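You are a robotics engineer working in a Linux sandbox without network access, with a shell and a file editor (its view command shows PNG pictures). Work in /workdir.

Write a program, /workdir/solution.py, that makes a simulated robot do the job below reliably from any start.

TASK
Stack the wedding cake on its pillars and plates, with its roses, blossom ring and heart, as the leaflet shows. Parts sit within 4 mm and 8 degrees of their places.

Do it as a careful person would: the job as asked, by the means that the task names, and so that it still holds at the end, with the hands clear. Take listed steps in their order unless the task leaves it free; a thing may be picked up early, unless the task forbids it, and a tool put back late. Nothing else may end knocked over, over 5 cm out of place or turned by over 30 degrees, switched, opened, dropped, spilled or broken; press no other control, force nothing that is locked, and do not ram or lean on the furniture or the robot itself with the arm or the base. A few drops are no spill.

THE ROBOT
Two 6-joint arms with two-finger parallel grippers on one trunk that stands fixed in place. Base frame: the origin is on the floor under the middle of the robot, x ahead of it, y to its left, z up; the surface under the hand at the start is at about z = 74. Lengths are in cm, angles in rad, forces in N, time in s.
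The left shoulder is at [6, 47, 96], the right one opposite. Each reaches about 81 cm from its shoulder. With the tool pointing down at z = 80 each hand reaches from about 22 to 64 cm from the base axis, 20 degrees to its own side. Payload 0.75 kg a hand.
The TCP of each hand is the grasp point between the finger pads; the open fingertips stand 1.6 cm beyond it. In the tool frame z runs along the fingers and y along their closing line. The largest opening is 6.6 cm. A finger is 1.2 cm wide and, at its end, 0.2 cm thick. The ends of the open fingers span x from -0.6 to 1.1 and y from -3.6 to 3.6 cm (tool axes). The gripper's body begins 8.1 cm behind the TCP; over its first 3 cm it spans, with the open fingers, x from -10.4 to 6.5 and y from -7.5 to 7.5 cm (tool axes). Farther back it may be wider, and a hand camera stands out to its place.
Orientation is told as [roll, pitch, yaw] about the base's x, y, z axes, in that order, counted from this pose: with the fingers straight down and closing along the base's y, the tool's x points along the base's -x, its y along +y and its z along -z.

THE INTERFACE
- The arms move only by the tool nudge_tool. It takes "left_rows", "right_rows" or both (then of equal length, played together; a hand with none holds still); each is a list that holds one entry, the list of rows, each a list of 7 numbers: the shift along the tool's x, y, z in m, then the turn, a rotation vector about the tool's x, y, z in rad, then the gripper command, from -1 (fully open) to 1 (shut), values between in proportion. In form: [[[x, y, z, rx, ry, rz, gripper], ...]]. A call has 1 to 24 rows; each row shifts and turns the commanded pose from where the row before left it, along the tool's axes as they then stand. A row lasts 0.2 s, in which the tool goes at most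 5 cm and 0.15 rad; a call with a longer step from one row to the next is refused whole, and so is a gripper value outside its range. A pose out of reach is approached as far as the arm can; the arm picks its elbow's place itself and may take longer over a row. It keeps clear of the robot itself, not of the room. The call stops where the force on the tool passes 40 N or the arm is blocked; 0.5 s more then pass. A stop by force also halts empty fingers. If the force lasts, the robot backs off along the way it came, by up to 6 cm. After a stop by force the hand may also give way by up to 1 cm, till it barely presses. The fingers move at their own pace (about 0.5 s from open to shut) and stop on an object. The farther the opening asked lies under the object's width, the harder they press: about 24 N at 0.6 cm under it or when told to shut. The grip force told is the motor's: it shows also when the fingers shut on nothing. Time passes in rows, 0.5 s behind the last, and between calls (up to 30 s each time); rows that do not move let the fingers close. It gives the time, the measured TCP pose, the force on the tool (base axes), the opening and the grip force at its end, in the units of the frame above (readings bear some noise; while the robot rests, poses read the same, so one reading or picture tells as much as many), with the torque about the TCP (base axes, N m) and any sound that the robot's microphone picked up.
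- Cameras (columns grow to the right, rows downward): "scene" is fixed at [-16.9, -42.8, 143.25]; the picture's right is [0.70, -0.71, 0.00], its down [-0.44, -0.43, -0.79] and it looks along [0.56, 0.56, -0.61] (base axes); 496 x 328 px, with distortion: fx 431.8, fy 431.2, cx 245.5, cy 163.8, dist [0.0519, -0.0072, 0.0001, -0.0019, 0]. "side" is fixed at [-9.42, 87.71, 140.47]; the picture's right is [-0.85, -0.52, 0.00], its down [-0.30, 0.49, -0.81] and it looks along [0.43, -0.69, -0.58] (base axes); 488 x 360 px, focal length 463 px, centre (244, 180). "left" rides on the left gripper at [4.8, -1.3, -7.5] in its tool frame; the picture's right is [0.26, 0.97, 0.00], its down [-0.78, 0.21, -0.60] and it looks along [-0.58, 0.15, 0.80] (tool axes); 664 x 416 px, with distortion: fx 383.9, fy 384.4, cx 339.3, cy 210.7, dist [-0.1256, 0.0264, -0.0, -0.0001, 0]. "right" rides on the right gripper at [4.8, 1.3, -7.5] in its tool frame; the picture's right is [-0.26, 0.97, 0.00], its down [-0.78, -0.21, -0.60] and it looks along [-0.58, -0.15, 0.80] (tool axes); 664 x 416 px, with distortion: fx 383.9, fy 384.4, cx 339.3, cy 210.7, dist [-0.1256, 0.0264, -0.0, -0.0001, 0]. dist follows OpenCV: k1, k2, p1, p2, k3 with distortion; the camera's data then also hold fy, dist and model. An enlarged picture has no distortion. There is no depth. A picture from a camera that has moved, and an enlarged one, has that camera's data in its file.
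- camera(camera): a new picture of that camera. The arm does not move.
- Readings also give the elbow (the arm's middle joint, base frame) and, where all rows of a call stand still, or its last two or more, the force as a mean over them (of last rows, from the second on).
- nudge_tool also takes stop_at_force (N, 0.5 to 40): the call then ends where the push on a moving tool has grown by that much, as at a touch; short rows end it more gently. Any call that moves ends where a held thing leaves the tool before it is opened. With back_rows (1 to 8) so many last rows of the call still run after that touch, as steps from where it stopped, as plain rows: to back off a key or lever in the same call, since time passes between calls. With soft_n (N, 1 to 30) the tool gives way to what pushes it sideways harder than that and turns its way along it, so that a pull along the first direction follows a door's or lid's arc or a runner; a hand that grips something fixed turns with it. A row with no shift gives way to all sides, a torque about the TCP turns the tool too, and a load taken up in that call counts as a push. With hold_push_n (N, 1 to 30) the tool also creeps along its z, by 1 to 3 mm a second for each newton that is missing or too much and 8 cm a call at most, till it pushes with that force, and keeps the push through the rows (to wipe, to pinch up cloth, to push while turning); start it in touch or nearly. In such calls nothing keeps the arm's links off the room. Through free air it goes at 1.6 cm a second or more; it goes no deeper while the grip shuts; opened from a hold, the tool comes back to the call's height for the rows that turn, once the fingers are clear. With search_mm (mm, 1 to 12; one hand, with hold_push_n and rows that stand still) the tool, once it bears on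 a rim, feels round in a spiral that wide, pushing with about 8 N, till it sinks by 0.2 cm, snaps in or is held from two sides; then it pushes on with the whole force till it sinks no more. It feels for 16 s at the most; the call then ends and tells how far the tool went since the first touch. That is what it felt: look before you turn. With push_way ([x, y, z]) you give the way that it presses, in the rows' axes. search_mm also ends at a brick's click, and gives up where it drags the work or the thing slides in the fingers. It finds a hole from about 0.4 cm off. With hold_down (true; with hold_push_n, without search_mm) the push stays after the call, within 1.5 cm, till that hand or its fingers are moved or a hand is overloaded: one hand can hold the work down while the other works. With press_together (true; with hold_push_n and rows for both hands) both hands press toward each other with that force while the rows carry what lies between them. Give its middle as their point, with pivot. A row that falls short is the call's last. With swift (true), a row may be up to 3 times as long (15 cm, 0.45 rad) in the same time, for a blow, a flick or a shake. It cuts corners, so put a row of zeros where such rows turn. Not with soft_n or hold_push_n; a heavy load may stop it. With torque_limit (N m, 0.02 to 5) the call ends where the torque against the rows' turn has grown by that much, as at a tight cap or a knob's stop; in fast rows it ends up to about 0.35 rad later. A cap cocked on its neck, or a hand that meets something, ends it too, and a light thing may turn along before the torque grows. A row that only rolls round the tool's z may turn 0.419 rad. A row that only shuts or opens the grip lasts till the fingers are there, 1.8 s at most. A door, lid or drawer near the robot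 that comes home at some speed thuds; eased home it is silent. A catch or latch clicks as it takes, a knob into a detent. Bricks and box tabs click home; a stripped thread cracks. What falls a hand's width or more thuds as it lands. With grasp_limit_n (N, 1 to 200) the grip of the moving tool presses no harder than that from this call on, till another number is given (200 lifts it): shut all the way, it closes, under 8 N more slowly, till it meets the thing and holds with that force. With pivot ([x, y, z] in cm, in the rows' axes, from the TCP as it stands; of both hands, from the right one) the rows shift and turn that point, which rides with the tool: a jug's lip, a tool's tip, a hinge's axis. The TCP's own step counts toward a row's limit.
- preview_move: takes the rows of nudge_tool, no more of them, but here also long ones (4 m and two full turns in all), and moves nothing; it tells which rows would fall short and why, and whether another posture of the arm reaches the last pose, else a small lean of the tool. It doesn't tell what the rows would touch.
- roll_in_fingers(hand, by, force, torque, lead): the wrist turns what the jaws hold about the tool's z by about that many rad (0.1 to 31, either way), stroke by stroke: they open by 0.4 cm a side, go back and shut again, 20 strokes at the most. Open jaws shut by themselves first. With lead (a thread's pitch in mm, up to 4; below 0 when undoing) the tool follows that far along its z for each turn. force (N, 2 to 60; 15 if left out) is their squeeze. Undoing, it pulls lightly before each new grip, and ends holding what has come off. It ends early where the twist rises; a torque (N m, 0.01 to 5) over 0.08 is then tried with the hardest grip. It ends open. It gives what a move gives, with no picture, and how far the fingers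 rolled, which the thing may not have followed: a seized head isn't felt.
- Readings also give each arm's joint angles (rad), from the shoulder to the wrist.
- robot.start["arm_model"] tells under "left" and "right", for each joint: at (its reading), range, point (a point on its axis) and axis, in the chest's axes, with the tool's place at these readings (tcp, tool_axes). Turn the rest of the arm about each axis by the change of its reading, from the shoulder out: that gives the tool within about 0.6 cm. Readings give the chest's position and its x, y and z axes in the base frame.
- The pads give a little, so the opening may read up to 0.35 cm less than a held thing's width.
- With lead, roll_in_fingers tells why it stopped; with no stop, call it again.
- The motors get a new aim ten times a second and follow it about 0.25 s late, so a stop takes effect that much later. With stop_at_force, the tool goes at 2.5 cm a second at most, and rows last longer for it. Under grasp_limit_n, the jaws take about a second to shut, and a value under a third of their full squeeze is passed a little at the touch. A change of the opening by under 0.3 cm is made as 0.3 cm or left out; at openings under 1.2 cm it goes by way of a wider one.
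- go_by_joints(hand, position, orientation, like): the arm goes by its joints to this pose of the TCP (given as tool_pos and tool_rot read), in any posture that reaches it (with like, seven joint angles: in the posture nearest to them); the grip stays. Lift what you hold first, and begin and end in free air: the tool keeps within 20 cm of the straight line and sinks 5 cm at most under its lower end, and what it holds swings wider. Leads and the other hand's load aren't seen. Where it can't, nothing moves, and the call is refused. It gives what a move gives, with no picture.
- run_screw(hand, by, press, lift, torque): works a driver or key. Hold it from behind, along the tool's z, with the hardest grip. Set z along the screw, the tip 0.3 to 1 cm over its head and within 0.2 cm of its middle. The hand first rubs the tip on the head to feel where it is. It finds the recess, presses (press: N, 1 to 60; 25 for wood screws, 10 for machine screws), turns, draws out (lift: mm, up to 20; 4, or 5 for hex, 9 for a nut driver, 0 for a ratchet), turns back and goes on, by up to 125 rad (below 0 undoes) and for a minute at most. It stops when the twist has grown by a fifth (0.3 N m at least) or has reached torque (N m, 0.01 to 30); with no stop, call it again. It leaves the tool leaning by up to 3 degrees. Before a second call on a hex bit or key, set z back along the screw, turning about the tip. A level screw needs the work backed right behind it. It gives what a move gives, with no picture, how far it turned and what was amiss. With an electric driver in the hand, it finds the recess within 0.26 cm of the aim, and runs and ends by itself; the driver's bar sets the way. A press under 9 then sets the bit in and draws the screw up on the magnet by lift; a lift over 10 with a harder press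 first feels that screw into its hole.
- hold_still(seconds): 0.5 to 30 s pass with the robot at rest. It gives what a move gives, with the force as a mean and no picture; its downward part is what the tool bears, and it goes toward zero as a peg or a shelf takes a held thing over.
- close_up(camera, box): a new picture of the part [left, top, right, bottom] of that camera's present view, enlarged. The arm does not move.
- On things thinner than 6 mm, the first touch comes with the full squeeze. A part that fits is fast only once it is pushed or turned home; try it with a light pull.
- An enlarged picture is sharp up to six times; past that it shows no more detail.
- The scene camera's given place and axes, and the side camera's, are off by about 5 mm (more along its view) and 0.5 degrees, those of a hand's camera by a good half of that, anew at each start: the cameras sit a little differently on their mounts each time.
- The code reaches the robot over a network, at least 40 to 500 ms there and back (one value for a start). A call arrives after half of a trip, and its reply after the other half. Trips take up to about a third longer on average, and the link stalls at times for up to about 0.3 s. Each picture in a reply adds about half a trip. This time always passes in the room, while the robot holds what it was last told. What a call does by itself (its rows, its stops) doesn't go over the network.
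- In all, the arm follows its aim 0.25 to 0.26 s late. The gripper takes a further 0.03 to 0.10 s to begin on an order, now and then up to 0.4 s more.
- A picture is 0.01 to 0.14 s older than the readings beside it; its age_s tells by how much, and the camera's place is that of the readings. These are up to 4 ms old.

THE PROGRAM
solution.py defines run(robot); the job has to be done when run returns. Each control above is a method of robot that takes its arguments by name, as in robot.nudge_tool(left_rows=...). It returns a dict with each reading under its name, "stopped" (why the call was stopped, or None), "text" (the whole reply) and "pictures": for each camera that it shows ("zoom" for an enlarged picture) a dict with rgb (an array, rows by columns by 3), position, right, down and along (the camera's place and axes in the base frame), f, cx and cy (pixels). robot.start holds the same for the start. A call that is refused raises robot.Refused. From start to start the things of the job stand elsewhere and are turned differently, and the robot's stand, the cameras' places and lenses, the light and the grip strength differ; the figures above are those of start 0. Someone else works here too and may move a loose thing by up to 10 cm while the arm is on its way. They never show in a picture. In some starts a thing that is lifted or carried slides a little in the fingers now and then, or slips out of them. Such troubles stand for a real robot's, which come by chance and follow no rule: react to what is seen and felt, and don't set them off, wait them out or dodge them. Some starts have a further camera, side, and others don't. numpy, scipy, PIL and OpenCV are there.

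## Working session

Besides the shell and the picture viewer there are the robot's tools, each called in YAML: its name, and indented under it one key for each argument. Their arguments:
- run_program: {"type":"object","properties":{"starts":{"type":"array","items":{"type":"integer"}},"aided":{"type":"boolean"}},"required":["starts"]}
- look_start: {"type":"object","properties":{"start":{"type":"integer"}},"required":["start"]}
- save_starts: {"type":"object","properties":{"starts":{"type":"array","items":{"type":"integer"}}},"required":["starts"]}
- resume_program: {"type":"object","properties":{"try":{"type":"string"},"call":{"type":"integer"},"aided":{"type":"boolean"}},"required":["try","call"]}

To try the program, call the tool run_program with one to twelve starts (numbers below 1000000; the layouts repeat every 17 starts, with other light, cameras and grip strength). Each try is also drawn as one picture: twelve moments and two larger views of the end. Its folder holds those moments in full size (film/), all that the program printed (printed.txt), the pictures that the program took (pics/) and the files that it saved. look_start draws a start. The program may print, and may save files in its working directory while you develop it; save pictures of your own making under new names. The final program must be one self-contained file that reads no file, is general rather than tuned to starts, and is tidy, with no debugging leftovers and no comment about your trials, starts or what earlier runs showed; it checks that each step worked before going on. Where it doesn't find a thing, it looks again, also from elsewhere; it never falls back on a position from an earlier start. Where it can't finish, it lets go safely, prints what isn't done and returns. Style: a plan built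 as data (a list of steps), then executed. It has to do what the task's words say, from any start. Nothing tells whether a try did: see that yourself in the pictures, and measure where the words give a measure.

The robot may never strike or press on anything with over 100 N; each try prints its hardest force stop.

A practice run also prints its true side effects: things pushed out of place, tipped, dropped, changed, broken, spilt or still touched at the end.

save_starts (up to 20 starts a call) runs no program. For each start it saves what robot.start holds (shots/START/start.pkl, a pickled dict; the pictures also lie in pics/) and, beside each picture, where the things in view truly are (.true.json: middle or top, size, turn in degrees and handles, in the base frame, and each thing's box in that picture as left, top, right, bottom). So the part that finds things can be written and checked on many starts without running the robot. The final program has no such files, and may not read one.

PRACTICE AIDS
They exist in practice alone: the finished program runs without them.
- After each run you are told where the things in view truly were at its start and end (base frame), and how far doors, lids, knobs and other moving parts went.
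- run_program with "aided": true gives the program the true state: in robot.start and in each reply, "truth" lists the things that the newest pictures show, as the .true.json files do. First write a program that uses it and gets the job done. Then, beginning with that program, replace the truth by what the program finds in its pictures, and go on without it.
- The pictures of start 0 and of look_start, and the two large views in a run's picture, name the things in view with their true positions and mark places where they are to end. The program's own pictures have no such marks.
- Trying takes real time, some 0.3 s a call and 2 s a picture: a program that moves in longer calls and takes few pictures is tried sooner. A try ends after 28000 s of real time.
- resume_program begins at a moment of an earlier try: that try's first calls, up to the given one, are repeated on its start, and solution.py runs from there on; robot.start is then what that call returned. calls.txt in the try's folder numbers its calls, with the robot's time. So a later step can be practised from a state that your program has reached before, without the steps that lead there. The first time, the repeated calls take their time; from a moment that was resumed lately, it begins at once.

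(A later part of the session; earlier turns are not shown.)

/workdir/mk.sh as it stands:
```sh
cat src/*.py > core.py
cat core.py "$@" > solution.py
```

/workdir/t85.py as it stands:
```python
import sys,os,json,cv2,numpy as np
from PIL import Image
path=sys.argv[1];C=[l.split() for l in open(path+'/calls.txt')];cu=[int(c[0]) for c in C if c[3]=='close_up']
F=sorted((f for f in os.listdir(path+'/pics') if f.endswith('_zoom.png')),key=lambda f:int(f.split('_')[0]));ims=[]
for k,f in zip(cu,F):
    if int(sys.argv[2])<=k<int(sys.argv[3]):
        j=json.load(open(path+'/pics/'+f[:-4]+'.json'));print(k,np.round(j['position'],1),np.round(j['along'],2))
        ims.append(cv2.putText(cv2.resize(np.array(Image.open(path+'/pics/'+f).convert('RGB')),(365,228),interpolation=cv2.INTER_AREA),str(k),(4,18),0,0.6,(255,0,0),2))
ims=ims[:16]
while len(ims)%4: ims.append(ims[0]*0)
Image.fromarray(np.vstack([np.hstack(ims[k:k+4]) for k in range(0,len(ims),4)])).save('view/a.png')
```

run_program:
  starts: [1060,1061,1062,1063,1064,1065,1066,1067,1068,1069,1070,1071]

```text
start 1060: the program ran to its end; ended at 1695 s after 783 calls; force stops 0; side effects: none; picture: runs/032_start1060/film.png
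truly, at the start (base frame, cm): bottom cake tier middle [31.3, 10.5, 78.1], turned -90.0 degrees; pink sugar rose middle [30.6, 26.3, 76.4], turned -90.0 degrees; pink sugar rose middle [30.6, -6.3, 76.4], turned -90.0 degrees; pink sugar rose middle [28.9, 33.1, 76.4], turned 176.0 degrees; pink sugar rose middle [30.6, -11.5, 76.4], turned -90.0 degrees; red sugar rose middle [25.0, 26.3, 76.6], turned -90.0 degrees; long pillar middle [40.8, 26.3, 77.9], turned -90.0 degrees; long pillar middle [40.8, -6.3, 77.9], turned -90.0 degrees; long pillar middle [45.3, 26.8, 77.9], turned 35.0 degrees; long pillar middle [40.8, -11.5, 77.9], turned -90.0 degrees; large separator plate middle [28.2, -22.1, 76.5], turned -90.0 degrees; middle cake tier middle [44.5, 44.6, 78.0], turned -44.0 degrees; red sugar rose middle [25.0, -6.3, 76.6], turned -90.0 degrees; short pillar middle [37.4, 33.1, 77.1], turned 123.0 degrees; short pillar middle [35.8, -6.3, 77.1], turned -90.0 degrees; short pillar middle [33.6, 32.7, 77.1], turned 139.0 degrees
truly, at the end (base frame, cm): bottom cake tier middle [31.3, 10.6, 78.1], turned -90.0 degrees; pink sugar rose middle [38.5, 10.6, 82.1], turned -104.0 degrees; pink sugar rose middle [31.3, 3.3, 82.1], turned -76.0 degrees; pink sugar rose middle [31.2, 17.7, 82.1], turned 161.0 degrees; pink sugar rose middle [24.1, 10.5, 82.1], turned -94.0 degrees; red sugar rose middle [31.4, 10.6, 94.1], turned -75.0 degrees; long pillar middle [35.0, 14.3, 83.6], turned -117.0 degrees; long pillar middle [35.0, 6.9, 83.6], turned -60.0 degrees; long pillar middle [27.6, 14.3, 83.6], turned 35.0 degrees; long pillar middle [27.6, 6.8, 83.6], turned 38.0 degrees; large separator plate middle [31.3, 10.6, 87.7], turned -180.0 degrees; middle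 cake tier middle [31.4, 10.6, 90.3], turned -89.0 degrees; red sugar rose middle [31.3, 10.6, 82.9], turned -104.0 degrees; short pillar middle [28.6, 13.2, 94.0], turned 108.0 degrees; short pillar middle [34.1, 7.9, 94.0], turned -30.0 degrees; short pillar middle [34.0, 13.3, 94.0], turned 124.0 degrees
stacked 20 1232 s cpu 120 MB 308 pics 261

start 1061: the program ran to its end; ended at 1555 s after 718 calls; force stops 0; side effects: none; picture: runs/032_start1061/film.png
truly, at the start (base frame, cm): bottom cake tier middle [34.3, 5.0, 78.1], turned -90.0 degrees; pink sugar rose middle [36.1, 31.0, 76.4], turned 172.0 degrees; pink sugar rose middle [40.7, -9.2, 76.4], turned 6.0 degrees; pink sugar rose middle [30.6, 26.5, 76.4], turned -90.0 degrees; pink sugar rose middle [30.6, -16.5, 76.4], turned -90.0 degrees; red sugar rose middle [26.2, 20.0, 76.6], turned -106.0 degrees; long pillar middle [43.4, 21.4, 77.9], turned 127.0 degrees; long pillar middle [45.2, -9.5, 77.9], turned 163.0 degrees; long pillar middle [40.7, 29.5, 77.9], turned 179.0 degrees; long pillar middle [40.8, -16.5, 77.9], turned -90.0 degrees; large separator plate middle [28.2, -27.1, 76.5], turned -90.0 degrees; middle cake tier middle [41.6, 45.3, 78.0], turned -62.0 degrees; red sugar rose middle [25.0, -11.3, 76.6], turned -90.0 degrees; short pillar middle [35.8, 21.3, 77.1], turned -90.0 degrees; short pillar middle [35.8, -11.3, 77.1], turned -90.0 degrees; short pillar middle [34.4, 25.2, 77.1], turned -106.0 degrees
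truly, at the end (base frame, cm): bottom cake tier middle [34.3, 5.0, 78.1], turned -90.0 degrees; pink sugar rose middle [34.3, 12.2, 82.1], turned 143.0 degrees; pink sugar rose middle [34.3, -2.2, 82.1], turned 10.0 degrees; pink sugar rose middle [41.4, 5.0, 82.1], turned -120.0 degrees; pink sugar rose middle [27.1, 5.0, 82.1], turned -60.0 degrees; red sugar rose middle [34.3, 4.9, 94.1], turned -91.0 degrees; long pillar middle [38.0, 8.7, 83.6], turned 113.0 degrees; long pillar middle [30.6, 1.3, 83.6], turned -166.0 degrees; long pillar middle [38.0, 1.3, 83.6], turned 179.0 degrees; long pillar middle [30.6, 8.7, 83.6], turned -16.0 degrees; large separator plate middle [34.3, 4.9, 87.7], turned 90.0 degrees; middle cake tier middle [34.3, 4.9, 90.3], turned 180.0 degrees; red sugar rose middle [34.3, 5.0, 82.9], turned -105.0 degrees; short pillar middle [31.6, 7.6, 94.0], turned -79.0 degrees; short pillar middle [37.0, 7.5, 94.0], turned -135.0 degrees; short pillar middle [36.9, 2.1, 94.0], turned -46.0 degrees
stacked 20 1153 s cpu 115 MB 342 pics 238

start 1062: the program ran to its end; ended at 1594 s after 788 calls; force stops 0; side effects: none; picture: runs/032_start1062/film.png
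truly, at the start (base frame, cm): bottom cake tier middle [43.0, 0.0, 78.1], turned -90.0 degrees; pink sugar rose middle [38.8, 18.3, 76.4], turned -88.0 degrees; pink sugar rose middle [40.3, -16.2, 76.4], turned -87.0 degrees; pink sugar rose middle [38.7, 23.5, 76.4], turned -88.0 degrees; pink sugar rose middle [40.6, -21.4, 76.4], turned -87.0 degrees; red sugar rose middle [33.3, 18.1, 76.6], turned -88.0 degrees; long pillar middle [49.0, 18.6, 77.9], turned -88.0 degrees; long pillar middle [50.2, -14.0, 77.9], turned 12.0 degrees; long pillar middle [48.8, 23.8, 77.9], turned -88.0 degrees; long pillar middle [50.8, -20.9, 77.9], turned -87.0 degrees; large separator plate middle [38.8, -32.1, 76.5], turned -87.0 degrees; middle cake tier middle [52.3, 39.9, 78.0], turned -84.0 degrees; red sugar rose middle [34.7, -16.5, 76.6], turned -87.0 degrees; short pillar middle [45.4, 19.4, 77.1], turned -109.0 degrees; short pillar middle [44.1, -14.9, 77.1], turned 64.0 degrees; short pillar middle [57.1, 11.4, 76.3], turned 168.0 degrees
truly, at the end (base frame, cm): bottom cake tier middle [43.0, 0.0, 78.1], turned -90.0 degrees; pink sugar rose middle [43.0, 7.2, 82.1], turned -106.0 degrees; pink sugar rose middle [43.0, -7.3, 82.1], turned -72.0 degrees; pink sugar rose middle [35.8, 0.0, 82.1], turned -117.0 degrees; pink sugar rose middle [50.2, 0.0, 82.1], turned 24.0 degrees; red sugar rose middle [42.9, 0.0, 82.9], turned -163.0 degrees; long pillar middle [39.3, 3.7, 83.6], turned -103.0 degrees; long pillar middle [46.8, -3.7, 83.6], turned 8.0 degrees; long pillar middle [46.7, 3.7, 83.6], turned -102.0 degrees; long pillar middle [39.4, -3.7, 83.6], turned -57.0 degrees; large separator plate middle [43.1, 0.0, 87.7], turned -90.0 degrees; middle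 cake tier middle [43.2, 0.0, 90.3], turned -90.0 degrees; red sugar rose middle [43.2, -0.1, 94.1], turned -26.0 degrees; short pillar middle [40.4, 2.6, 94.0], turned -94.0 degrees; short pillar middle [45.8, 2.7, 94.0], turned 35.0 degrees; short pillar middle [45.9, -2.7, 94.0], turned 154.0 degrees
stacked 20 1176 s cpu 117 MB 307 pics 263

start 1063: the program ran to its end; ended at 1768 s after 763 calls; force stops 0; side effects: none; picture: runs/032_start1063/film.png
truly, at the start (base frame, cm): bottom cake tier middle [38.0, 15.0, 78.1], turned -90.0 degrees; pink sugar rose middle [35.6, 31.3, 76.4], turned -90.0 degrees; pink sugar rose middle [35.4, -1.3, 76.4], turned -89.0 degrees; pink sugar rose middle [35.6, 36.5, 76.4], turned -90.0 degrees; pink sugar rose middle [35.5, -6.5, 76.4], turned -89.0 degrees; red sugar rose middle [30.0, 31.3, 76.6], turned -90.0 degrees; long pillar middle [51.5, 31.0, 77.1], turned 55.0 degrees; long pillar middle [49.7, -0.3, 77.9], turned -173.0 degrees; long pillar middle [45.8, 36.5, 77.9], turned -90.0 degrees; long pillar middle [45.7, -6.4, 77.9], turned -89.0 degrees; large separator plate middle [33.2, -17.2, 76.5], turned -89.0 degrees; middle cake tier middle [47.8, 53.1, 78.0], turned 118.0 degrees; red sugar rose middle [29.8, -1.4, 76.6], turned -89.0 degrees; short pillar middle [41.8, 26.6, 75.6], turned 179.0 degrees; short pillar middle [40.6, -1.3, 77.1], turned -89.0 degrees; short pillar middle [40.8, 36.5, 77.1], turned -90.0 degrees
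truly, at the end (base frame, cm): bottom cake tier middle [38.0, 15.0, 78.1], turned -90.0 degrees; pink sugar rose middle [45.3, 15.0, 82.1], turned -121.0 degrees; pink sugar rose middle [38.0, 22.2, 82.1], turned -44.0 degrees; pink sugar rose middle [30.8, 15.0, 82.1], turned -135.0 degrees; pink sugar rose middle [38.0, 7.8, 82.1], turned -104.0 degrees; red sugar rose middle [38.0, 15.1, 94.1], turned -75.0 degrees; long pillar middle [41.7, 11.3, 83.6], turned 57.0 degrees; long pillar middle [41.7, 18.7, 83.6], turned -127.0 degrees; long pillar middle [34.3, 18.7, 83.6], turned -101.0 degrees; long pillar middle [34.3, 11.3, 83.6], turned -47.0 degrees; large separator plate middle [38.0, 15.0, 87.7], turned -90.0 degrees; middle cake tier middle [38.0, 15.1, 90.3], turned 91.0 degrees; red sugar rose middle [38.1, 15.0, 82.9], turned -114.0 degrees; short pillar middle [40.7, 17.8, 94.0], turned -13.0 degrees; short pillar middle [35.3, 12.3, 94.0], turned -87.0 degrees; short pillar middle [35.3, 17.7, 94.0], turned -123.0 degrees
stacked 20 1323 s cpu 124 MB 395 pics 260

start 1064: the program ran to its end; ended at 1636 s after 783 calls; force stops 0; side effects: none; picture: runs/032_start1064/film.png
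truly, at the start (base frame, cm): bottom cake tier middle [40.6, 5.2, 78.1], turned -86.0 degrees; pink sugar rose middle [35.0, 22.4, 76.4], turned -90.0 degrees; pink sugar rose middle [35.6, -11.3, 76.4], turned -90.0 degrees; pink sugar rose middle [35.0, 27.6, 76.4], turned -90.0 degrees; pink sugar rose middle [33.3, -16.0, 75.8], turned 50.0 degrees; red sugar rose middle [40.2, 23.6, 76.6], turned -112.0 degrees; long pillar middle [45.2, 22.5, 77.9], turned -90.0 degrees; long pillar middle [45.8, -11.3, 77.9], turned -90.0 degrees; long pillar middle [45.2, 27.7, 77.9], turned -90.0 degrees; long pillar middle [45.8, -16.5, 77.9], turned -90.0 degrees; large separator plate middle [33.2, -27.1, 76.5], turned -90.0 degrees; middle cake tier middle [51.4, 43.9, 77.8], turned 138.0 degrees; red sugar rose middle [30.0, -11.3, 76.6], turned -90.0 degrees; short pillar middle [39.1, 34.1, 77.1], turned 111.0 degrees; short pillar middle [50.0, -10.8, 77.1], turned 54.0 degrees; short pillar middle [38.7, 40.3, 77.1], turned -150.0 degrees
truly, at the end (base frame, cm): bottom cake tier middle [40.6, 5.2, 78.1], turned -86.0 degrees; pink sugar rose middle [47.8, 5.6, 82.1], turned -104.0 degrees; pink sugar rose middle [41.1, -2.0, 82.1], turned -89.0 degrees; pink sugar rose middle [40.1, 12.3, 82.1], turned -104.0 degrees; pink sugar rose middle [33.5, 4.7, 82.1], turned -58.0 degrees; red sugar rose middle [40.6, 5.1, 94.1], turned -127.0 degrees; long pillar middle [44.0, 9.1, 83.6], turned -118.0 degrees; long pillar middle [44.5, 1.8, 83.6], turned -59.0 degrees; long pillar middle [37.2, 1.2, 83.6], turned -89.0 degrees; long pillar middle [36.6, 8.6, 83.6], turned -2.0 degrees; large separator plate middle [40.6, 5.1, 87.7], turned 94.0 degrees; middle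 cake tier middle [40.6, 5.0, 90.3], turned 94.0 degrees; red sugar rose middle [40.6, 5.2, 82.9], turned -105.0 degrees; short pillar middle [43.5, 2.5, 94.0], turned 7.0 degrees; short pillar middle [43.1, 7.9, 94.0], turned 39.0 degrees; short pillar middle [37.7, 7.5, 94.0], turned 134.0 degrees
TROUBLE 413 a part (middle) is not where it should be
stacked 20 1209 s cpu 112 MB 271 pics 270

start 1065: the program ran to its end; ended at 2115 s after 815 calls; force stops 0; side effects: wd base broken; picture: runs/032_start1065/film.png
truly, at the start (base frame, cm): bottom cake tier middle [46.4, 5.6, 78.1], turned -92.0 degrees; pink sugar rose middle [46.2, 22.2, 76.4], turned -61.0 degrees; pink sugar rose middle [45.6, -11.3, 76.4], turned -90.0 degrees; pink sugar rose middle [44.9, 27.6, 76.4], turned -91.0 degrees; pink sugar rose middle [45.6, -16.5, 76.4], turned -90.0 degrees; red sugar rose middle [39.2, 22.5, 76.6], turned -91.0 degrees; long pillar middle [56.2, 23.0, 77.9], turned 165.0 degrees; long pillar middle [60.3, -10.1, 77.9], turned 106.0 degrees; long pillar middle [55.1, 27.3, 77.9], turned -91.0 degrees; long pillar middle [57.1, -13.6, 77.9], turned -104.0 degrees; large separator plate middle [43.2, -27.1, 76.5], turned -90.0 degrees; middle cake tier middle [59.6, 42.0, 78.0], turned 147.0 degrees; red sugar rose middle [40.0, -11.3, 76.6], turned -90.0 degrees; short pillar middle [51.0, 30.3, 77.1], turned -19.0 degrees; short pillar middle [50.8, -11.3, 77.1], turned -90.0 degrees; short pillar middle [61.7, 19.4, 76.3], turned 176.0 degrees
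truly, at the end (base frame, cm): bottom cake tier middle [46.4, 5.6, 77.9], turned -91.0 degrees; pink sugar rose middle [46.5, 12.8, 81.6], turned -43.0 degrees; pink sugar rose middle [39.2, 5.8, 81.6], turned -59.0 degrees; pink sugar rose middle [53.5, 5.4, 81.6], turned -135.0 degrees; pink sugar rose middle [46.1, -1.6, 81.6], turned -91.0 degrees; red sugar rose middle [46.4, 5.5, 93.6], turned -45.0 degrees; long pillar middle [50.2, 9.1, 83.1], turned 153.0 degrees; long pillar middle [42.6, 1.9, 83.1], turned 136.0 degrees; long pillar middle [42.7, 9.3, 83.1], turned -120.0 degrees; long pillar middle [50.0, 1.7, 83.1], turned -57.0 degrees; large separator plate middle [46.4, 5.5, 87.2], turned -91.0 degrees; middle cake tier middle [46.4, 5.5, 89.8], turned 1.0 degrees; red sugar rose middle [46.3, 5.6, 82.3], turned -120.0 degrees; short pillar middle [43.7, 8.2, 93.5], turned 12.0 degrees; short pillar middle [43.8, 2.7, 93.5], turned -58.0 degrees; short pillar middle [49.1, 8.3, 93.5], turned 129.0 degrees
TROUBLE 169 a part (pink) is not where it should be
stacked 20 1441 s cpu 139 MB 353 pics 277

start 1066: the program ran to its end; ended at 8247 s after 3325 calls; force stops 0; side effects: none; picture: runs/032_start1066/film.png
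truly, at the start (base frame, cm): bottom cake tier middle [33.0, 20.0, 78.1], turned -90.0 degrees; pink sugar rose middle [33.3, 36.2, 76.4], turned 155.0 degrees; pink sugar rose middle [30.6, 3.7, 76.4], turned -90.0 degrees; pink sugar rose middle [28.7, 41.3, 76.4], turned -87.0 degrees; pink sugar rose middle [30.6, -1.5, 76.4], turned -90.0 degrees; red sugar rose middle [23.4, 35.9, 76.6], turned -87.0 degrees; long pillar middle [39.2, 36.6, 77.9], turned -87.0 degrees; long pillar middle [42.6, 5.5, 77.9], turned 61.0 degrees; long pillar middle [38.9, 41.8, 77.9], turned -87.0 degrees; long pillar middle [40.8, -1.5, 77.9], turned -90.0 degrees; large separator plate middle [28.2, -12.1, 76.5], turned -90.0 degrees; middle cake tier middle [41.0, 61.0, 77.9], turned -70.0 degrees; red sugar rose middle [25.0, 3.7, 76.6], turned -90.0 degrees; short pillar middle [46.7, 34.2, 74.9], turned -122.0 degrees; short pillar middle [38.2, 4.5, 77.1], turned 129.0 degrees; short pillar middle [33.9, 41.6, 77.1], turned -87.0 degrees
truly, at the end (base frame, cm): bottom cake tier middle [33.0, 20.0, 78.1], turned -90.0 degrees; pink sugar rose middle [33.0, 12.8, 82.1], turned 111.0 degrees; pink sugar rose middle [25.8, 19.9, 82.1], turned -72.0 degrees; pink sugar rose middle [33.0, 27.2, 82.1], turned -117.0 degrees; pink sugar rose middle [40.2, 20.0, 82.1], turned -44.0 degrees; red sugar rose middle [33.1, 20.0, 94.1], turned -90.0 degrees; long pillar middle [36.7, 16.2, 83.6], turned -131.0 degrees; long pillar middle [36.7, 23.7, 83.6], turned 48.0 degrees; long pillar middle [29.3, 23.7, 83.6], turned -86.0 degrees; long pillar middle [29.3, 16.3, 83.6], turned -116.0 degrees; large separator plate middle [33.1, 20.0, 87.7], turned 0.0 degrees; middle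 cake tier middle [33.1, 19.9, 90.3], turned 179.0 degrees; red sugar rose middle [33.0, 19.9, 82.9], turned -105.0 degrees; short pillar middle [30.4, 17.2, 94.0], turned -34.0 degrees; short pillar middle [35.8, 17.2, 94.0], turned 100.0 degrees; short pillar middle [30.4, 22.7, 94.0], turned -132.0 degrees
TROUBLE 352 a part (large) is not where it should be
TROUBLE 722 a part (heart) is not where it should be
TROUBLE 991 a part for the heart was not found
TROUBLE 1206 a part for the heart was not found
TROUBLE 1417 a part for the heart was not found
TROUBLE 1623 a part for the heart was not found
TROUBLE 1814 a part for the heart was not found
TROUBLE 2032 a part for the heart was not found
TROUBLE 2239 a part for the heart was not found
TROUBLE 2431 a part for the heart was not found
TROUBLE 2602 no hand can take a part for the heart
TROUBLE 2808 a part for the heart was not found
TROUBLE 3012 a part for the heart was not found
TROUBLE 3228 a part for the heart was not found
Stopped, as a part (heart) is not where it should be. Not done: the heart
stacked 19 4584 s cpu 735 MB 339 pics 1280

start 1067: the program ran to its end; ended at 1645 s after 749 calls; force stops 0; side effects: none; picture: runs/032_start1067/film.png
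truly, at the start (base frame, cm): bottom cake tier middle [38.0, 5.0, 78.1], turned -90.0 degrees; pink sugar rose middle [40.8, 22.5, 76.4], turned 138.0 degrees; pink sugar rose middle [35.6, -11.3, 76.4], turned -90.0 degrees; pink sugar rose middle [34.6, 26.5, 76.4], turned -91.0 degrees; pink sugar rose middle [35.6, -16.5, 76.4], turned -90.0 degrees; red sugar rose middle [28.9, 21.4, 76.6], turned -91.0 degrees; long pillar middle [43.4, 29.2, 77.9], turned -173.0 degrees; long pillar middle [53.6, -11.6, 74.9], turned -89.0 degrees; long pillar middle [44.9, 33.0, 77.9], turned 4.0 degrees; long pillar middle [45.0, -17.7, 77.9], turned 73.0 degrees; large separator plate middle [33.2, -27.1, 76.5], turned -90.0 degrees; middle cake tier middle [46.4, 43.7, 78.0], turned -57.0 degrees; red sugar rose middle [30.0, -11.3, 76.6], turned -90.0 degrees; short pillar middle [48.6, 19.5, 77.1], turned 72.0 degrees; short pillar middle [40.8, -11.3, 77.1], turned -90.0 degrees; short pillar middle [39.6, 29.3, 77.1], turned 91.0 degrees
truly, at the end (base frame, cm): bottom cake tier middle [38.0, 5.0, 78.1], turned -90.0 degrees; pink sugar rose middle [38.0, 12.2, 82.1], turned 124.0 degrees; pink sugar rose middle [30.8, 5.0, 82.1], turned -60.0 degrees; pink sugar rose middle [45.2, 5.0, 82.1], turned -120.0 degrees; pink sugar rose middle [38.0, -2.2, 82.1], turned -73.0 degrees; red sugar rose middle [38.0, 4.9, 94.1], turned -120.0 degrees; long pillar middle [41.7, 8.7, 83.6], turned 155.0 degrees; long pillar middle [41.8, 1.3, 83.6], turned -119.0 degrees; long pillar middle [34.3, 1.3, 83.6], turned -16.0 degrees; long pillar middle [34.3, 8.7, 83.6], turned 96.0 degrees; large separator plate middle [38.0, 5.0, 87.7], turned 0.0 degrees; middle cake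 tier middle [38.0, 5.0, 90.3], turned -90.0 degrees; red sugar rose middle [38.0, 5.0, 82.9], turned -105.0 degrees; short pillar middle [35.3, 7.6, 94.0], turned 85.0 degrees; short pillar middle [35.3, 2.2, 94.0], turned -100.0 degrees; short pillar middle [40.7, 7.6, 94.0], turned 91.0 degrees
stacked 20 1207 s cpu 121 MB 314 pics 245

start 1068: the program ran to its end; ended at 1670 s after 779 calls; force stops 0; side effects: none; picture: runs/032_start1068/film.png
truly, at the start (base frame, cm): bottom cake tier middle [44.1, 9.9, 78.1], turned -89.0 degrees; pink sugar rose middle [39.2, 27.1, 76.4], turned -92.0 degrees; pink sugar rose middle [41.8, -5.0, 76.4], turned 108.0 degrees; pink sugar rose middle [39.4, 32.3, 76.4], turned -92.0 degrees; pink sugar rose middle [40.6, -11.5, 76.4], turned -90.0 degrees; red sugar rose middle [33.6, 27.3, 76.6], turned -92.0 degrees; long pillar middle [49.4, 26.7, 77.9], turned -92.0 degrees; long pillar middle [52.7, -4.0, 77.9], turned 173.0 degrees; long pillar middle [48.5, 30.3, 77.9], turned -144.0 degrees; long pillar middle [49.8, -10.0, 77.9], turned 176.0 degrees; large separator plate middle [38.2, -22.1, 76.5], turned -90.0 degrees; middle cake tier middle [53.2, 45.7, 78.0], turned -82.0 degrees; red sugar rose middle [35.0, -6.3, 76.6], turned -90.0 degrees; short pillar middle [44.4, 26.9, 77.1], turned -92.0 degrees; short pillar middle [45.8, -6.3, 77.1], turned -90.0 degrees; short pillar middle [53.5, 24.4, 77.1], turned -172.0 degrees
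truly, at the end (base frame, cm): bottom cake tier middle [44.1, 9.9, 78.1], turned -89.0 degrees; pink sugar rose middle [51.4, 10.1, 82.1], turned -122.0 degrees; pink sugar rose middle [44.3, 2.7, 82.1], turned 124.0 degrees; pink sugar rose middle [44.0, 17.1, 82.1], turned -121.0 degrees; pink sugar rose middle [36.9, 9.8, 82.1], turned -41.0 degrees; red sugar rose middle [44.1, 10.0, 94.1], turned -123.0 degrees; long pillar middle [40.3, 13.6, 83.6], turned -92.0 degrees; long pillar middle [40.5, 6.1, 83.6], turned -172.0 degrees; long pillar middle [47.8, 13.7, 83.6], turned 172.0 degrees; long pillar middle [47.9, 6.3, 83.6], turned -151.0 degrees; large separator plate middle [44.1, 9.9, 87.7], turned -89.0 degrees; middle cake tier middle [44.0, 10.0, 90.3], turned -90.0 degrees; red sugar rose middle [44.1, 9.9, 82.9], turned -100.0 degrees; short pillar middle [46.8, 12.7, 94.0], turned -62.0 degrees; short pillar middle [41.4, 7.2, 94.0], turned -120.0 degrees; short pillar middle [41.4, 12.7, 94.0], turned 155.0 degrees
TROUBLE 513 a part (short) is not where it should be
TROUBLE 644 a part (top) is not where it should be
stacked 20 1250 s cpu 126 MB 301 pics 259

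start 1069: the program ran to its end; ended at 1862 s after 749 calls; force stops 0; side effects: none; picture: runs/032_start1069/film.png
truly, at the start (base frame, cm): bottom cake tier middle [34.8, 4.9, 78.1], turned -90.0 degrees; pink sugar rose middle [30.6, 21.3, 76.4], turned -90.0 degrees; pink sugar rose middle [30.5, -11.1, 76.4], turned -90.0 degrees; pink sugar rose middle [30.6, 26.5, 76.4], turned -90.0 degrees; pink sugar rose middle [30.5, -16.3, 76.4], turned -90.0 degrees; red sugar rose middle [36.0, 24.1, 76.6], turned 100.0 degrees; long pillar middle [38.9, 21.7, 77.9], turned -98.0 degrees; long pillar middle [41.3, -9.1, 77.9], turned -76.0 degrees; long pillar middle [40.8, 26.5, 77.9], turned -90.0 degrees; long pillar middle [42.0, -13.7, 77.9], turned -109.0 degrees; large separator plate middle [28.1, -26.9, 76.5], turned -90.0 degrees; middle cake tier middle [48.4, 40.1, 77.7], turned 109.0 degrees; red sugar rose middle [24.9, -11.1, 76.6], turned -90.0 degrees; short pillar middle [35.8, 21.3, 77.1], turned -90.0 degrees; short pillar middle [37.0, -10.3, 77.1], turned -78.0 degrees; short pillar middle [47.5, 19.9, 76.0], turned 120.0 degrees
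truly, at the end (base frame, cm): bottom cake tier middle [34.8, 4.9, 78.1], turned -90.0 degrees; pink sugar rose middle [34.8, 12.1, 82.1], turned -88.0 degrees; pink sugar rose middle [41.9, 4.9, 82.1], turned -123.0 degrees; pink sugar rose middle [27.6, 4.8, 82.1], turned -118.0 degrees; red sugar rose middle [34.8, 4.9, 94.1], turned 100.0 degrees; long pillar middle [31.0, 8.6, 83.6], turned -98.0 degrees; long pillar middle [38.5, 1.1, 83.6], turned -75.0 degrees; long pillar middle [38.5, 8.6, 83.6], turned -90.0 degrees; long pillar middle [31.0, 1.1, 83.6], turned -93.0 degrees; large separator plate middle [34.8, 4.9, 87.7], turned -180.0 degrees; middle cake tier middle [34.8, 5.0, 90.3], turned 91.0 degrees; red sugar rose middle [34.7, 4.8, 82.9], turned -105.0 degrees; short pillar middle [32.0, 7.6, 94.0], turned 1.0 degrees; short pillar middle [37.5, 2.3, 94.0], turned -81.0 degrees; short pillar middle [32.1, 2.2, 94.0], turned 151.0 degrees; short pillar middle [37.5, 7.7, 94.0], turned -7.0 degrees
stacked 20 1262 s cpu 106 MB 278 pics 249

start 1070: the program ran to its end; ended at 8293 s after 3150 calls; force stops 0; side effects: none; picture: runs/032_start1070/film.png
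truly, at the start (base frame, cm): bottom cake tier middle [38.7, 9.0, 78.1], turned -90.0 degrees; pink sugar rose middle [35.6, 26.3, 76.4], turned -90.0 degrees; pink sugar rose middle [35.8, -6.4, 76.4], turned -91.0 degrees; pink sugar rose middle [35.7, 34.1, 76.4], turned 104.0 degrees; pink sugar rose middle [34.0, -9.8, 75.8], turned -103.0 degrees; red sugar rose middle [30.0, 26.3, 76.6], turned -90.0 degrees; long pillar middle [45.8, 26.3, 77.9], turned -90.0 degrees; long pillar middle [46.0, -6.5, 77.9], turned -91.0 degrees; long pillar middle [45.8, 31.5, 77.9], turned -90.0 degrees; long pillar middle [46.0, -11.7, 77.9], turned -91.0 degrees; large separator plate middle [33.2, -22.1, 76.5], turned -91.0 degrees; middle cake tier middle [47.3, 47.5, 78.0], turned -57.0 degrees; red sugar rose middle [30.2, -6.3, 76.6], turned -91.0 degrees; short pillar middle [39.8, 28.4, 77.1], turned -95.0 degrees; short pillar middle [41.0, -6.4, 77.1], turned -91.0 degrees; short pillar middle [40.8, 31.5, 77.1], turned -90.0 degrees
truly, at the end (base frame, cm): bottom cake tier middle [38.7, 9.0, 78.1], turned -90.0 degrees; pink sugar rose middle [45.9, 9.0, 82.1], turned -105.0 degrees; pink sugar rose middle [31.5, 9.1, 82.1], turned -61.0 degrees; pink sugar rose middle [38.7, 16.2, 82.1], turned 91.0 degrees; pink sugar rose middle [38.7, 1.8, 82.1], turned -135.0 degrees; red sugar rose middle [29.9, 26.4, 76.6], turned -90.0 degrees; long pillar middle [42.3, 12.7, 83.6], turned -104.0 degrees; long pillar middle [35.0, 5.3, 83.6], turned -81.0 degrees; long pillar middle [34.9, 12.7, 83.6], turned -91.0 degrees; long pillar middle [42.4, 5.3, 83.6], turned -56.0 degrees; large separator plate middle [32.6, -5.0, 78.7], turned -92.0 degrees; middle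 cake tier middle [47.3, 47.5, 78.0], turned -57.0 degrees; red sugar rose middle [38.7, 9.0, 82.9], turned -121.0 degrees; short pillar middle [39.7, 28.5, 77.1], turned -95.0 degrees; short pillar middle [41.1, -6.4, 77.1], turned -92.0 degrees; short pillar middle [40.7, 31.6, 77.1], turned -90.0 degrees
TROUBLE 386 a part (large) is not where it should be
TROUBLE 592 a part for the large plate was not found
TROUBLE 783 a part for the large plate was not found
TROUBLE 976 a part for the large plate was not found
TROUBLE 1172 a part for the large plate was not found
TROUBLE 1375 a part for the large plate was not found
TROUBLE 1565 a part for the large plate was not found
TROUBLE 1776 a part for the large plate was not found
TROUBLE 1952 a part for the large plate was not found
TROUBLE 2153 a part for the large plate was not found
TROUBLE 2351 a part for the large plate was not found
TROUBLE 2559 a part for the large plate was not found
TROUBLE 2765 a part for the large plate was not found
TROUBLE 2965 a part for the large plate was not found
Stopped, as a part for the large plate was not found. Not done: the large plate, the middle tier, the upper red rose, the short pillars, the small plate, the top tier, the blossom ring, the heart
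stacked 9 4600 s cpu 1151 MB 249 pics 1265

start 1071: the program ran to its end; ended at 2596 s after 1155 calls; force stops 0; side effects: none; picture: runs/032_start1071/film.png
truly, at the start (base frame, cm): bottom cake tier middle [37.1, 14.5, 78.1], turned -87.0 degrees; pink sugar rose middle [35.8, 31.8, 76.4], turned -88.0 degrees; pink sugar rose middle [35.6, -1.3, 76.4], turned -90.0 degrees; pink sugar rose middle [35.6, 37.0, 76.4], turned -88.0 degrees; pink sugar rose middle [35.6, -6.5, 76.4], turned -90.0 degrees; red sugar rose middle [30.2, 31.5, 76.6], turned -88.0 degrees; long pillar middle [46.0, 32.1, 77.9], turned -88.0 degrees; long pillar middle [48.4, -0.2, 77.9], turned 175.0 degrees; long pillar middle [46.3, 40.7, 77.9], turned 49.0 degrees; long pillar middle [47.2, -8.6, 77.9], turned 80.0 degrees; large separator plate middle [33.2, -17.1, 76.5], turned -90.0 degrees; middle cake tier middle [47.0, 53.5, 78.0], turned -52.0 degrees; red sugar rose middle [30.0, -1.3, 76.6], turned -90.0 degrees; short pillar middle [41.0, 32.0, 77.1], turned -88.0 degrees; short pillar middle [40.8, -1.3, 77.1], turned -90.0 degrees; short pillar middle [40.8, 37.1, 77.1], turned -88.0 degrees
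truly, at the end (base frame, cm): bottom cake tier middle [37.1, 14.5, 78.1], turned -87.0 degrees; pink sugar rose middle [36.8, 21.7, 82.1], turned -104.0 degrees; pink sugar rose middle [30.0, 14.1, 82.1], turned -60.0 degrees; pink sugar rose middle [44.3, 14.9, 82.1], turned -119.0 degrees; pink sugar rose middle [37.5, 7.3, 82.1], turned -55.0 degrees; red sugar rose middle [37.2, 14.5, 94.1], turned -103.0 degrees; long pillar middle [40.7, 18.3, 83.6], turned -90.0 degrees; long pillar middle [41.0, 11.0, 83.6], turned 157.0 degrees; long pillar middle [33.3, 18.1, 83.6], turned 48.0 degrees; long pillar middle [33.6, 10.6, 83.6], turned 87.0 degrees; large separator plate middle [37.2, 14.5, 87.7], turned -88.0 degrees; middle cake tier middle [37.2, 14.5, 90.3], turned -177.0 degrees; red sugar rose middle [37.2, 14.5, 82.9], turned -119.0 degrees; short pillar middle [34.4, 17.1, 94.0], turned -60.0 degrees; short pillar middle [40.1, 11.9, 94.0], turned -119.0 degrees; short pillar middle [39.8, 17.3, 94.0], turned -90.0 degrees
TROUBLE 639 a part (top) is not where it should be
TROUBLE 676 a part (top) is not where it should be
TROUBLE 720 a part (top) is not where it should be
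TROUBLE 757 a part (top) is not where it should be
TROUBLE 789 a part (top) is not where it should be
TROUBLE 826 a part (top) is not where it should be
TROUBLE 860 a part (top) is not where it should be
TROUBLE 903 a part (top) is not where it should be
TROUBLE 940 a part (top) is not where it should be
TROUBLE 977 a part (top) is not where it should be
TROUBLE 1013 a part (top) is not where it should be
TROUBLE 1048 a part (top) is not where it should be
TROUBLE 1085 a part (top) is not where it should be
TROUBLE 1119 a part (top) is not where it should be
Stopped, as a part (top) is not where it should be. Not done: the top tier, the blossom ring, the heart
stacked 17 1573 s cpu 134 MB 283 pics 335
```

```bash
cd /workdir && sh mk.sh; cat > nn.sh <<'E'
# nn.sh run from to
awk -v a=$2 -v b=$3 '$1>=a && $1<=b' runs/$1/notes.txt | sed "s/array//g; s/'execute', //; s/  */ /g; s/\[ /[/g" | cut -c1-${4:-190}
E
sh nn.sh 032_start1065 125 232
```

```text
125 settle 2 [0.64 -0.12 -0.52]
127 fit#11 3 bot 0.63/76 pin 0.68/22 moved [-0.06 -0.01 -0.18 -0.23 -0.38 -0.96] slack [0.12 1.31 -0.66 0.13 -0.11 0.06]
127 observe 0.68 [0.54 -0.04 16.3 0.14 -0.61 -0. ]
128 glide [-0.1 0.32 0.27 -0.05 -0.01 0.1 ]
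130 fit#12 2 bot 0.56/50 pin 0.43/5 moved [0.56 0.29 -0.02 0.3 0.37 -0.18] slack [-0.14 1.41 -0.76 0.13 -0.15 0.11]
130 fit#13 2 bot 0.56/51 pin 0.36/4 moved [0.82 0.31 -0.13 0.27 0.93 -0.13] slack [-0.02 1.41 -0.67 0.14 -0.09 0.1 ]
130 fit#14 2 bot 0.56/51 pin 0.43/5 moved [0.35 -0.09 -0.29 0.31 1.43 -0.25] slack [-0.02 1.43 -0.66 0.14 -0.09 0.09]
130 regain 0.43 slid [0.44 0.43 0.04] [0.63 1.25 -0.66]
130 observe 0.43 [-0.09 -0.21 -0.04 -0.29 -0.44 0. ]
132 glide [-0.53 -0.24 0.75 -0.05 0.09 0.04]
134 fit#15 2 bot 0.62/73 pin 0.37/6 moved [0.83 -0.38 -0.2 0.19 0.16 -0.08] slack [0.19 1.11 -0.08 0.2 -0.11 0.23]
134 CHECK True 0.34 [0.48 -0.41 -0.25 0.07 0.51 0. ]
134 PICK pink right [45.01 -16.3 74.7 ] lean 0 tilt 30 spot 3 gap 1.6
136 fit#16 1 moved [-2.03 2.76 0.08 0.02 0.01 -0.04] slack [0.12 -0.16 -0.45 -0.01 -0. -0. ]
137 glide [1.41 0.86 0.67 0.21 -0.57 0.12]
139 settle 3 [0.31 -0.2 0.28]
140 glide [1.34 0.56 0.76 0.02 -0.16 -0.05]
141 shut 2.7
142 glide [-0.64 -0.95 -0.05 -0.28 0.2 0.21]
152 fit#17 3 bot 0.60/66 pin 0.74/23 moved [1.51 -0.78 -3.05 2.33 0.58 0.54] slack [0.79 1.09 -0.55 0.16 -0.04 -0.1 ]
152 fit#18 3 bot 0.60/66 pin 0.72/22 moved [0.01 -0. -0.02 0.77 0. 1.15] slack [0.78 1.1 -0.57 0.18 -0.04 -0.11]
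152 regain 0.72 slid [1.31 -0.13 -2.92] [3.89 0.59 3.01]
156 settle 4 [-0.48 0.16 -1.34]
158 fit#19 3 bot 0.59/66 pin 0.72/22 moved [0.02 0.05 -0.05 0.3 -0.06 0.62] slack [0.7 0.82 -0.74 0.11 -0.06 -0.18]
158 observe 0.72 [-0.6 -0.2 15.43 0.02 0.28 -0. ]
159 glide [-0.63 -0.47 -1.01 -0.08 0.23 0.21]
161 fit#20 2 bot 0.58/47 pin 0.55/6 moved [-0.04 0.22 0. -1.15 -0.59 0.62] slack [0.39 0.53 -1.01 0.13 0.02 -0.12]
161 observe 0.55 [-0.4 0.09 1.27 0.76 1.41 -0. ]
163 glide [-0.33 -1.58 -0.96 -0.39 -0.26 0.04]
165 fit#21 2 bot 0.64/53 pin 0.45/5 moved [-0.39 -0.07 -1.77 -0.4 0.44 0.03] slack [0.53 0.4 -0.45 0.25 0.05 -0.16]
165 CHECK True 0.44 [-0.55 -0.02 -0.46 0.24 1.41 -0. ]
166 PICK pink left [45.47 22.47 74.65] lean 0 tilt 30 spot 1 gap 1.6
169 fit#22 1 pin 0.10/4 moved [2.83 -1.59 0.03 -0. 0.01 0. ] slack [-0.16 0.09 -0.15 0. 0. 0. ]
169 TROUBLE a part (pink) is not where it should be [45.47 22.47 74.65] ['advance', 'pick']
190 fit#23 7 bot 0.60/291 lef 0.64/108 rig 0.49/16 lar 0.72/24 sma 0.68/79 mid 0.64/59 rin 0.75/72 sho 0.57/11 moved [-0.17 -0.01 0.06 -0.11 -0.05 -2.61] slack [0.05 -1.24 0.63 0.65 -0.05 0.
190 FOUND [('short', ([52.17, -14.78, 74.81]), 0), ('pink', ([45.5 , 22.91, 74.95]), 52)] missing []
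190 PICK pink left [45.5 22.91 74.95] lean 52 tilt 42 spot 1 gap 1.6
194 fit#24 1 pin 0.49/6 moved [0.06 -0.57 -0.03 0.19 0.06 1.4 ] slack [-0. 0.03 0.2 -0.01 -0.01 -0. ]
195 glide [1.05 0.01 1.34 -0.1 -0.52 0.7 ]
197 settle 3 [0.56 -0.51 0.19]
198 glide [0.81 -0.15 0.17 -0.1 -0.2 0.19]
199 shut 2.77
200 glide [0.1 -1.09 0.71 -0.16 0.08 -0.22]
208 fit#25 3 bot 0.57/57 pin 0.74/22 moved [0.22 -0.06 -0.24 -0.33 2.55 -0.35] slack [0.53 -0.97 -0.94 0.22 -0.09 -0.1 ]
208 fit#26 3 bot 0.57/57 pin 0.74/22 moved [0.02 -0.01 -0.05 -0.27 0.03 -0.27] slack [0.52 -1.01 -0.96 0.21 -0.1 -0.1 ]
208 regain 0.74 slid [-0.46 -0.04 0.42] [-0.89 2.63 -0.96]
212 settle 4 [-0.38 0.31 0. ]
214 fit#27 3 bot 0.57/55 pin 0.76/23 moved [0.01 -0.02 -0.17 -0.07 0.11 -0.08] slack [0.54 -0.76 -0.96 0.25 -0.07 -0.03]
214 observe 0.76 [-0.39 0.72 17.02 0.24 0.25 -0. ]
215 glide [-0.56 0.64 -1.03 0.18 0.19 0.18]
217 fit#28 2 bot 0.50/35 pin 0.43/6 moved [1.13 -0.41 -0.23 -0.36 -2.33 0.25] slack [0.75 -0.75 -0.91 0.1 -0.1 0.05]
217 fit#29 2 bot 0.49/34 pin 0.49/5 moved [1.72 -0.19 0.42 -0.47 1.64 0.89] slack [0.74 -0.79 -0.95 0.09 -0.11 0.07]
217 fit#30 2 bot 0.50/35 pin 0.46/6 moved [-0.88 -0.08 -0.26 -0.03 -5.34 -0.02] slack [0.75 -0.8 -0.94 0.09 -0.11 0.06]
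217 regain 0.46 slid [1.91 -0.68 -1.16] [-0.31 -1.04 0.29]
217 observe 0.43 [0.21 0.84 0.95 -2.47 -0.16 0. ]
219 glide [-0.72 1.68 -0.14 0.07 -0.07 0.06]
221 fit#31 2 bot 0.57/52 pin 0.49/6 moved [-0.38 -0.11 -1.14 1.94 0.75 -0. ] slack [0.1 -0.4 -1.16 -0.29 0.09 0.03]
221 CHECK True 0.50 [-0.29 0.73 -0.21 -0.29 1.04 0. ]
222 PICK red right [39.3 -10.97 74.96] lean 0 tilt 30 spot 0 gap 1.6
226 fit#32 1 moved [0.24 0.38 0. 0.01 0.04 0.08] slack [-0.01 -0.02 -0.02 -0. -0. -0. ]
227 glide [2.32 0.68 -1.21 -0.02 -0.32 -0.1 ]
229 settle 3 [-0.25 0.54 -0.12]
230 glide [-0.58 0.09 1.11 0.03 -0.05 0.11]
231 shut 3.29
232 glide [-0.01 0.14 0.42 0.32 -0.18 -0.06]
```

```bash
cd /workdir && sh nn.sh 032_start1071 625 722; python t85.py runs/032_start1071 625 690 >/dev/null
```

```text
625 fit#118 1 top 0.59/15 moved [-0.46 1.1 0.34 -0.36 0.05 0.36] slack [0.03 -0.06 -1.98 0.03 -0. -0. ]
626 glide [-0.63 -0.47 -0.52 -0.19 -0.27 0.23]
628 settle 3 [0.41 1.16 -0.16]
629 glide [0.53 -0.41 -1.02 -0.16 0.01 0.09]
630 shut 1.51
631 glide [1.63 1.08 5.54 0.41 -0.49 -0.09]
631 SET DOWN
635 glide [-1.45 0.2 -2.28 -0.09 0.31 0.07]
636 settle 2 [0.87 0.23 1.76]
637 glide [0.29 -0.08 -0.53 -0. 0.17 0.05]
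639 glide [1.3 0.87 1.88 -0.09 -0.24 -0.2 ]
639 TROUBLE a part (top) is not where it should be [25.77 -30.47 74.25] ['advance', 'set_down']
659 fit#119 7 rig 0.67/85 moved [0.07 0.11 -0.08 0.03 -0.01 0.06] slack [-0.65 -0.11 0.03 -0.02 0.1 0.01]
659 FOUND [('short', ([34.52, 11.91, 91.6 ]), 0), ('top', ([25.64, -30.47, 73.98]), 0)] missing []
659 PICK top right [25.64 -30.47 73.98] lean 0 tilt 0 spot None gap 1.6
663 fit#120 1 top 0.64/14 moved [0.72 -0.16 0.09 -0.51 0.21 -0.28] slack [-0.04 0.01 -0.54 0.05 -0.02 0. ]
664 glide [-0.56 -0.68 -2.02 -0.39 0.18 -0.17]
665 settle 2 [0.14 1.04 2.02]
666 glide [0.18 -0.21 -0.87 -0.18 0.13 -0.02]
667 shut 1.46
668 glide [0.44 1.91 1.89 0.17 -0.11 0.42]
668 SET DOWN
672 glide [0.48 0.63 0.51 -0.11 0.09 0.28]
673 settle 2 [-1.24 -0.13 -0.06]
674 glide [0.22 -0.85 0.15 0.05 -0.15 -0.13]
676 glide [0.62 1.64 2.58 0.23 -0.09 0.42]
676 TROUBLE a part (top) is not where it should be [25.74 -30.4 74.18] ['advance', 'set_down']
697 fit#121 7 bot 0.60/27 rig 0.73/102 moved [0.07 0.11 -0.08 0.03 -0.01 0.06] slack [-1.02 -0.47 0.48 -0.05 0.07 -0. ]
704 FOUND [('short', ([34.52, 11.91, 91.6 ]), 0), ('top', ([25.86, -30.46, 73.96]), 1)] missing []
704 PICK top right [25.86 -30.46 73.96] lean 1 tilt 0 spot None gap 1.6
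707 fit#122 1 top 0.63/14 moved [-0.22 -0.13 0.09 0.42 0.53 -0.11] slack [0.01 0.01 -0.51 -0.04 -0.05 0. ]
708 glide [-0.76 -0.79 -2. 0.1 0.51 -0.23]
710 settle 3 [0.57 0.09 -0.04]
711 glide [-0.26 0.07 -0.93 0.02 0.01 0.1 ]
712 shut 1.48
713 glide [1.35 0.81 2.14 0.43 -0.61 -0.5 ]
713 SET DOWN
716 glide [-0.28 -0.49 -1.44 0.2 -0.06 -0.38]
717 settle 2 [0.05 0.04 1.35]
718 glide [1.51 1.26 -0.38 0.38 -0.29 -0.11]
720 glide [1. 1.19 2.1 0.05 -0.57 0.04]
720 TROUBLE a part (top) is not where it should be [25.6 -30.65 74.24] ['advance', 'set_down']
```

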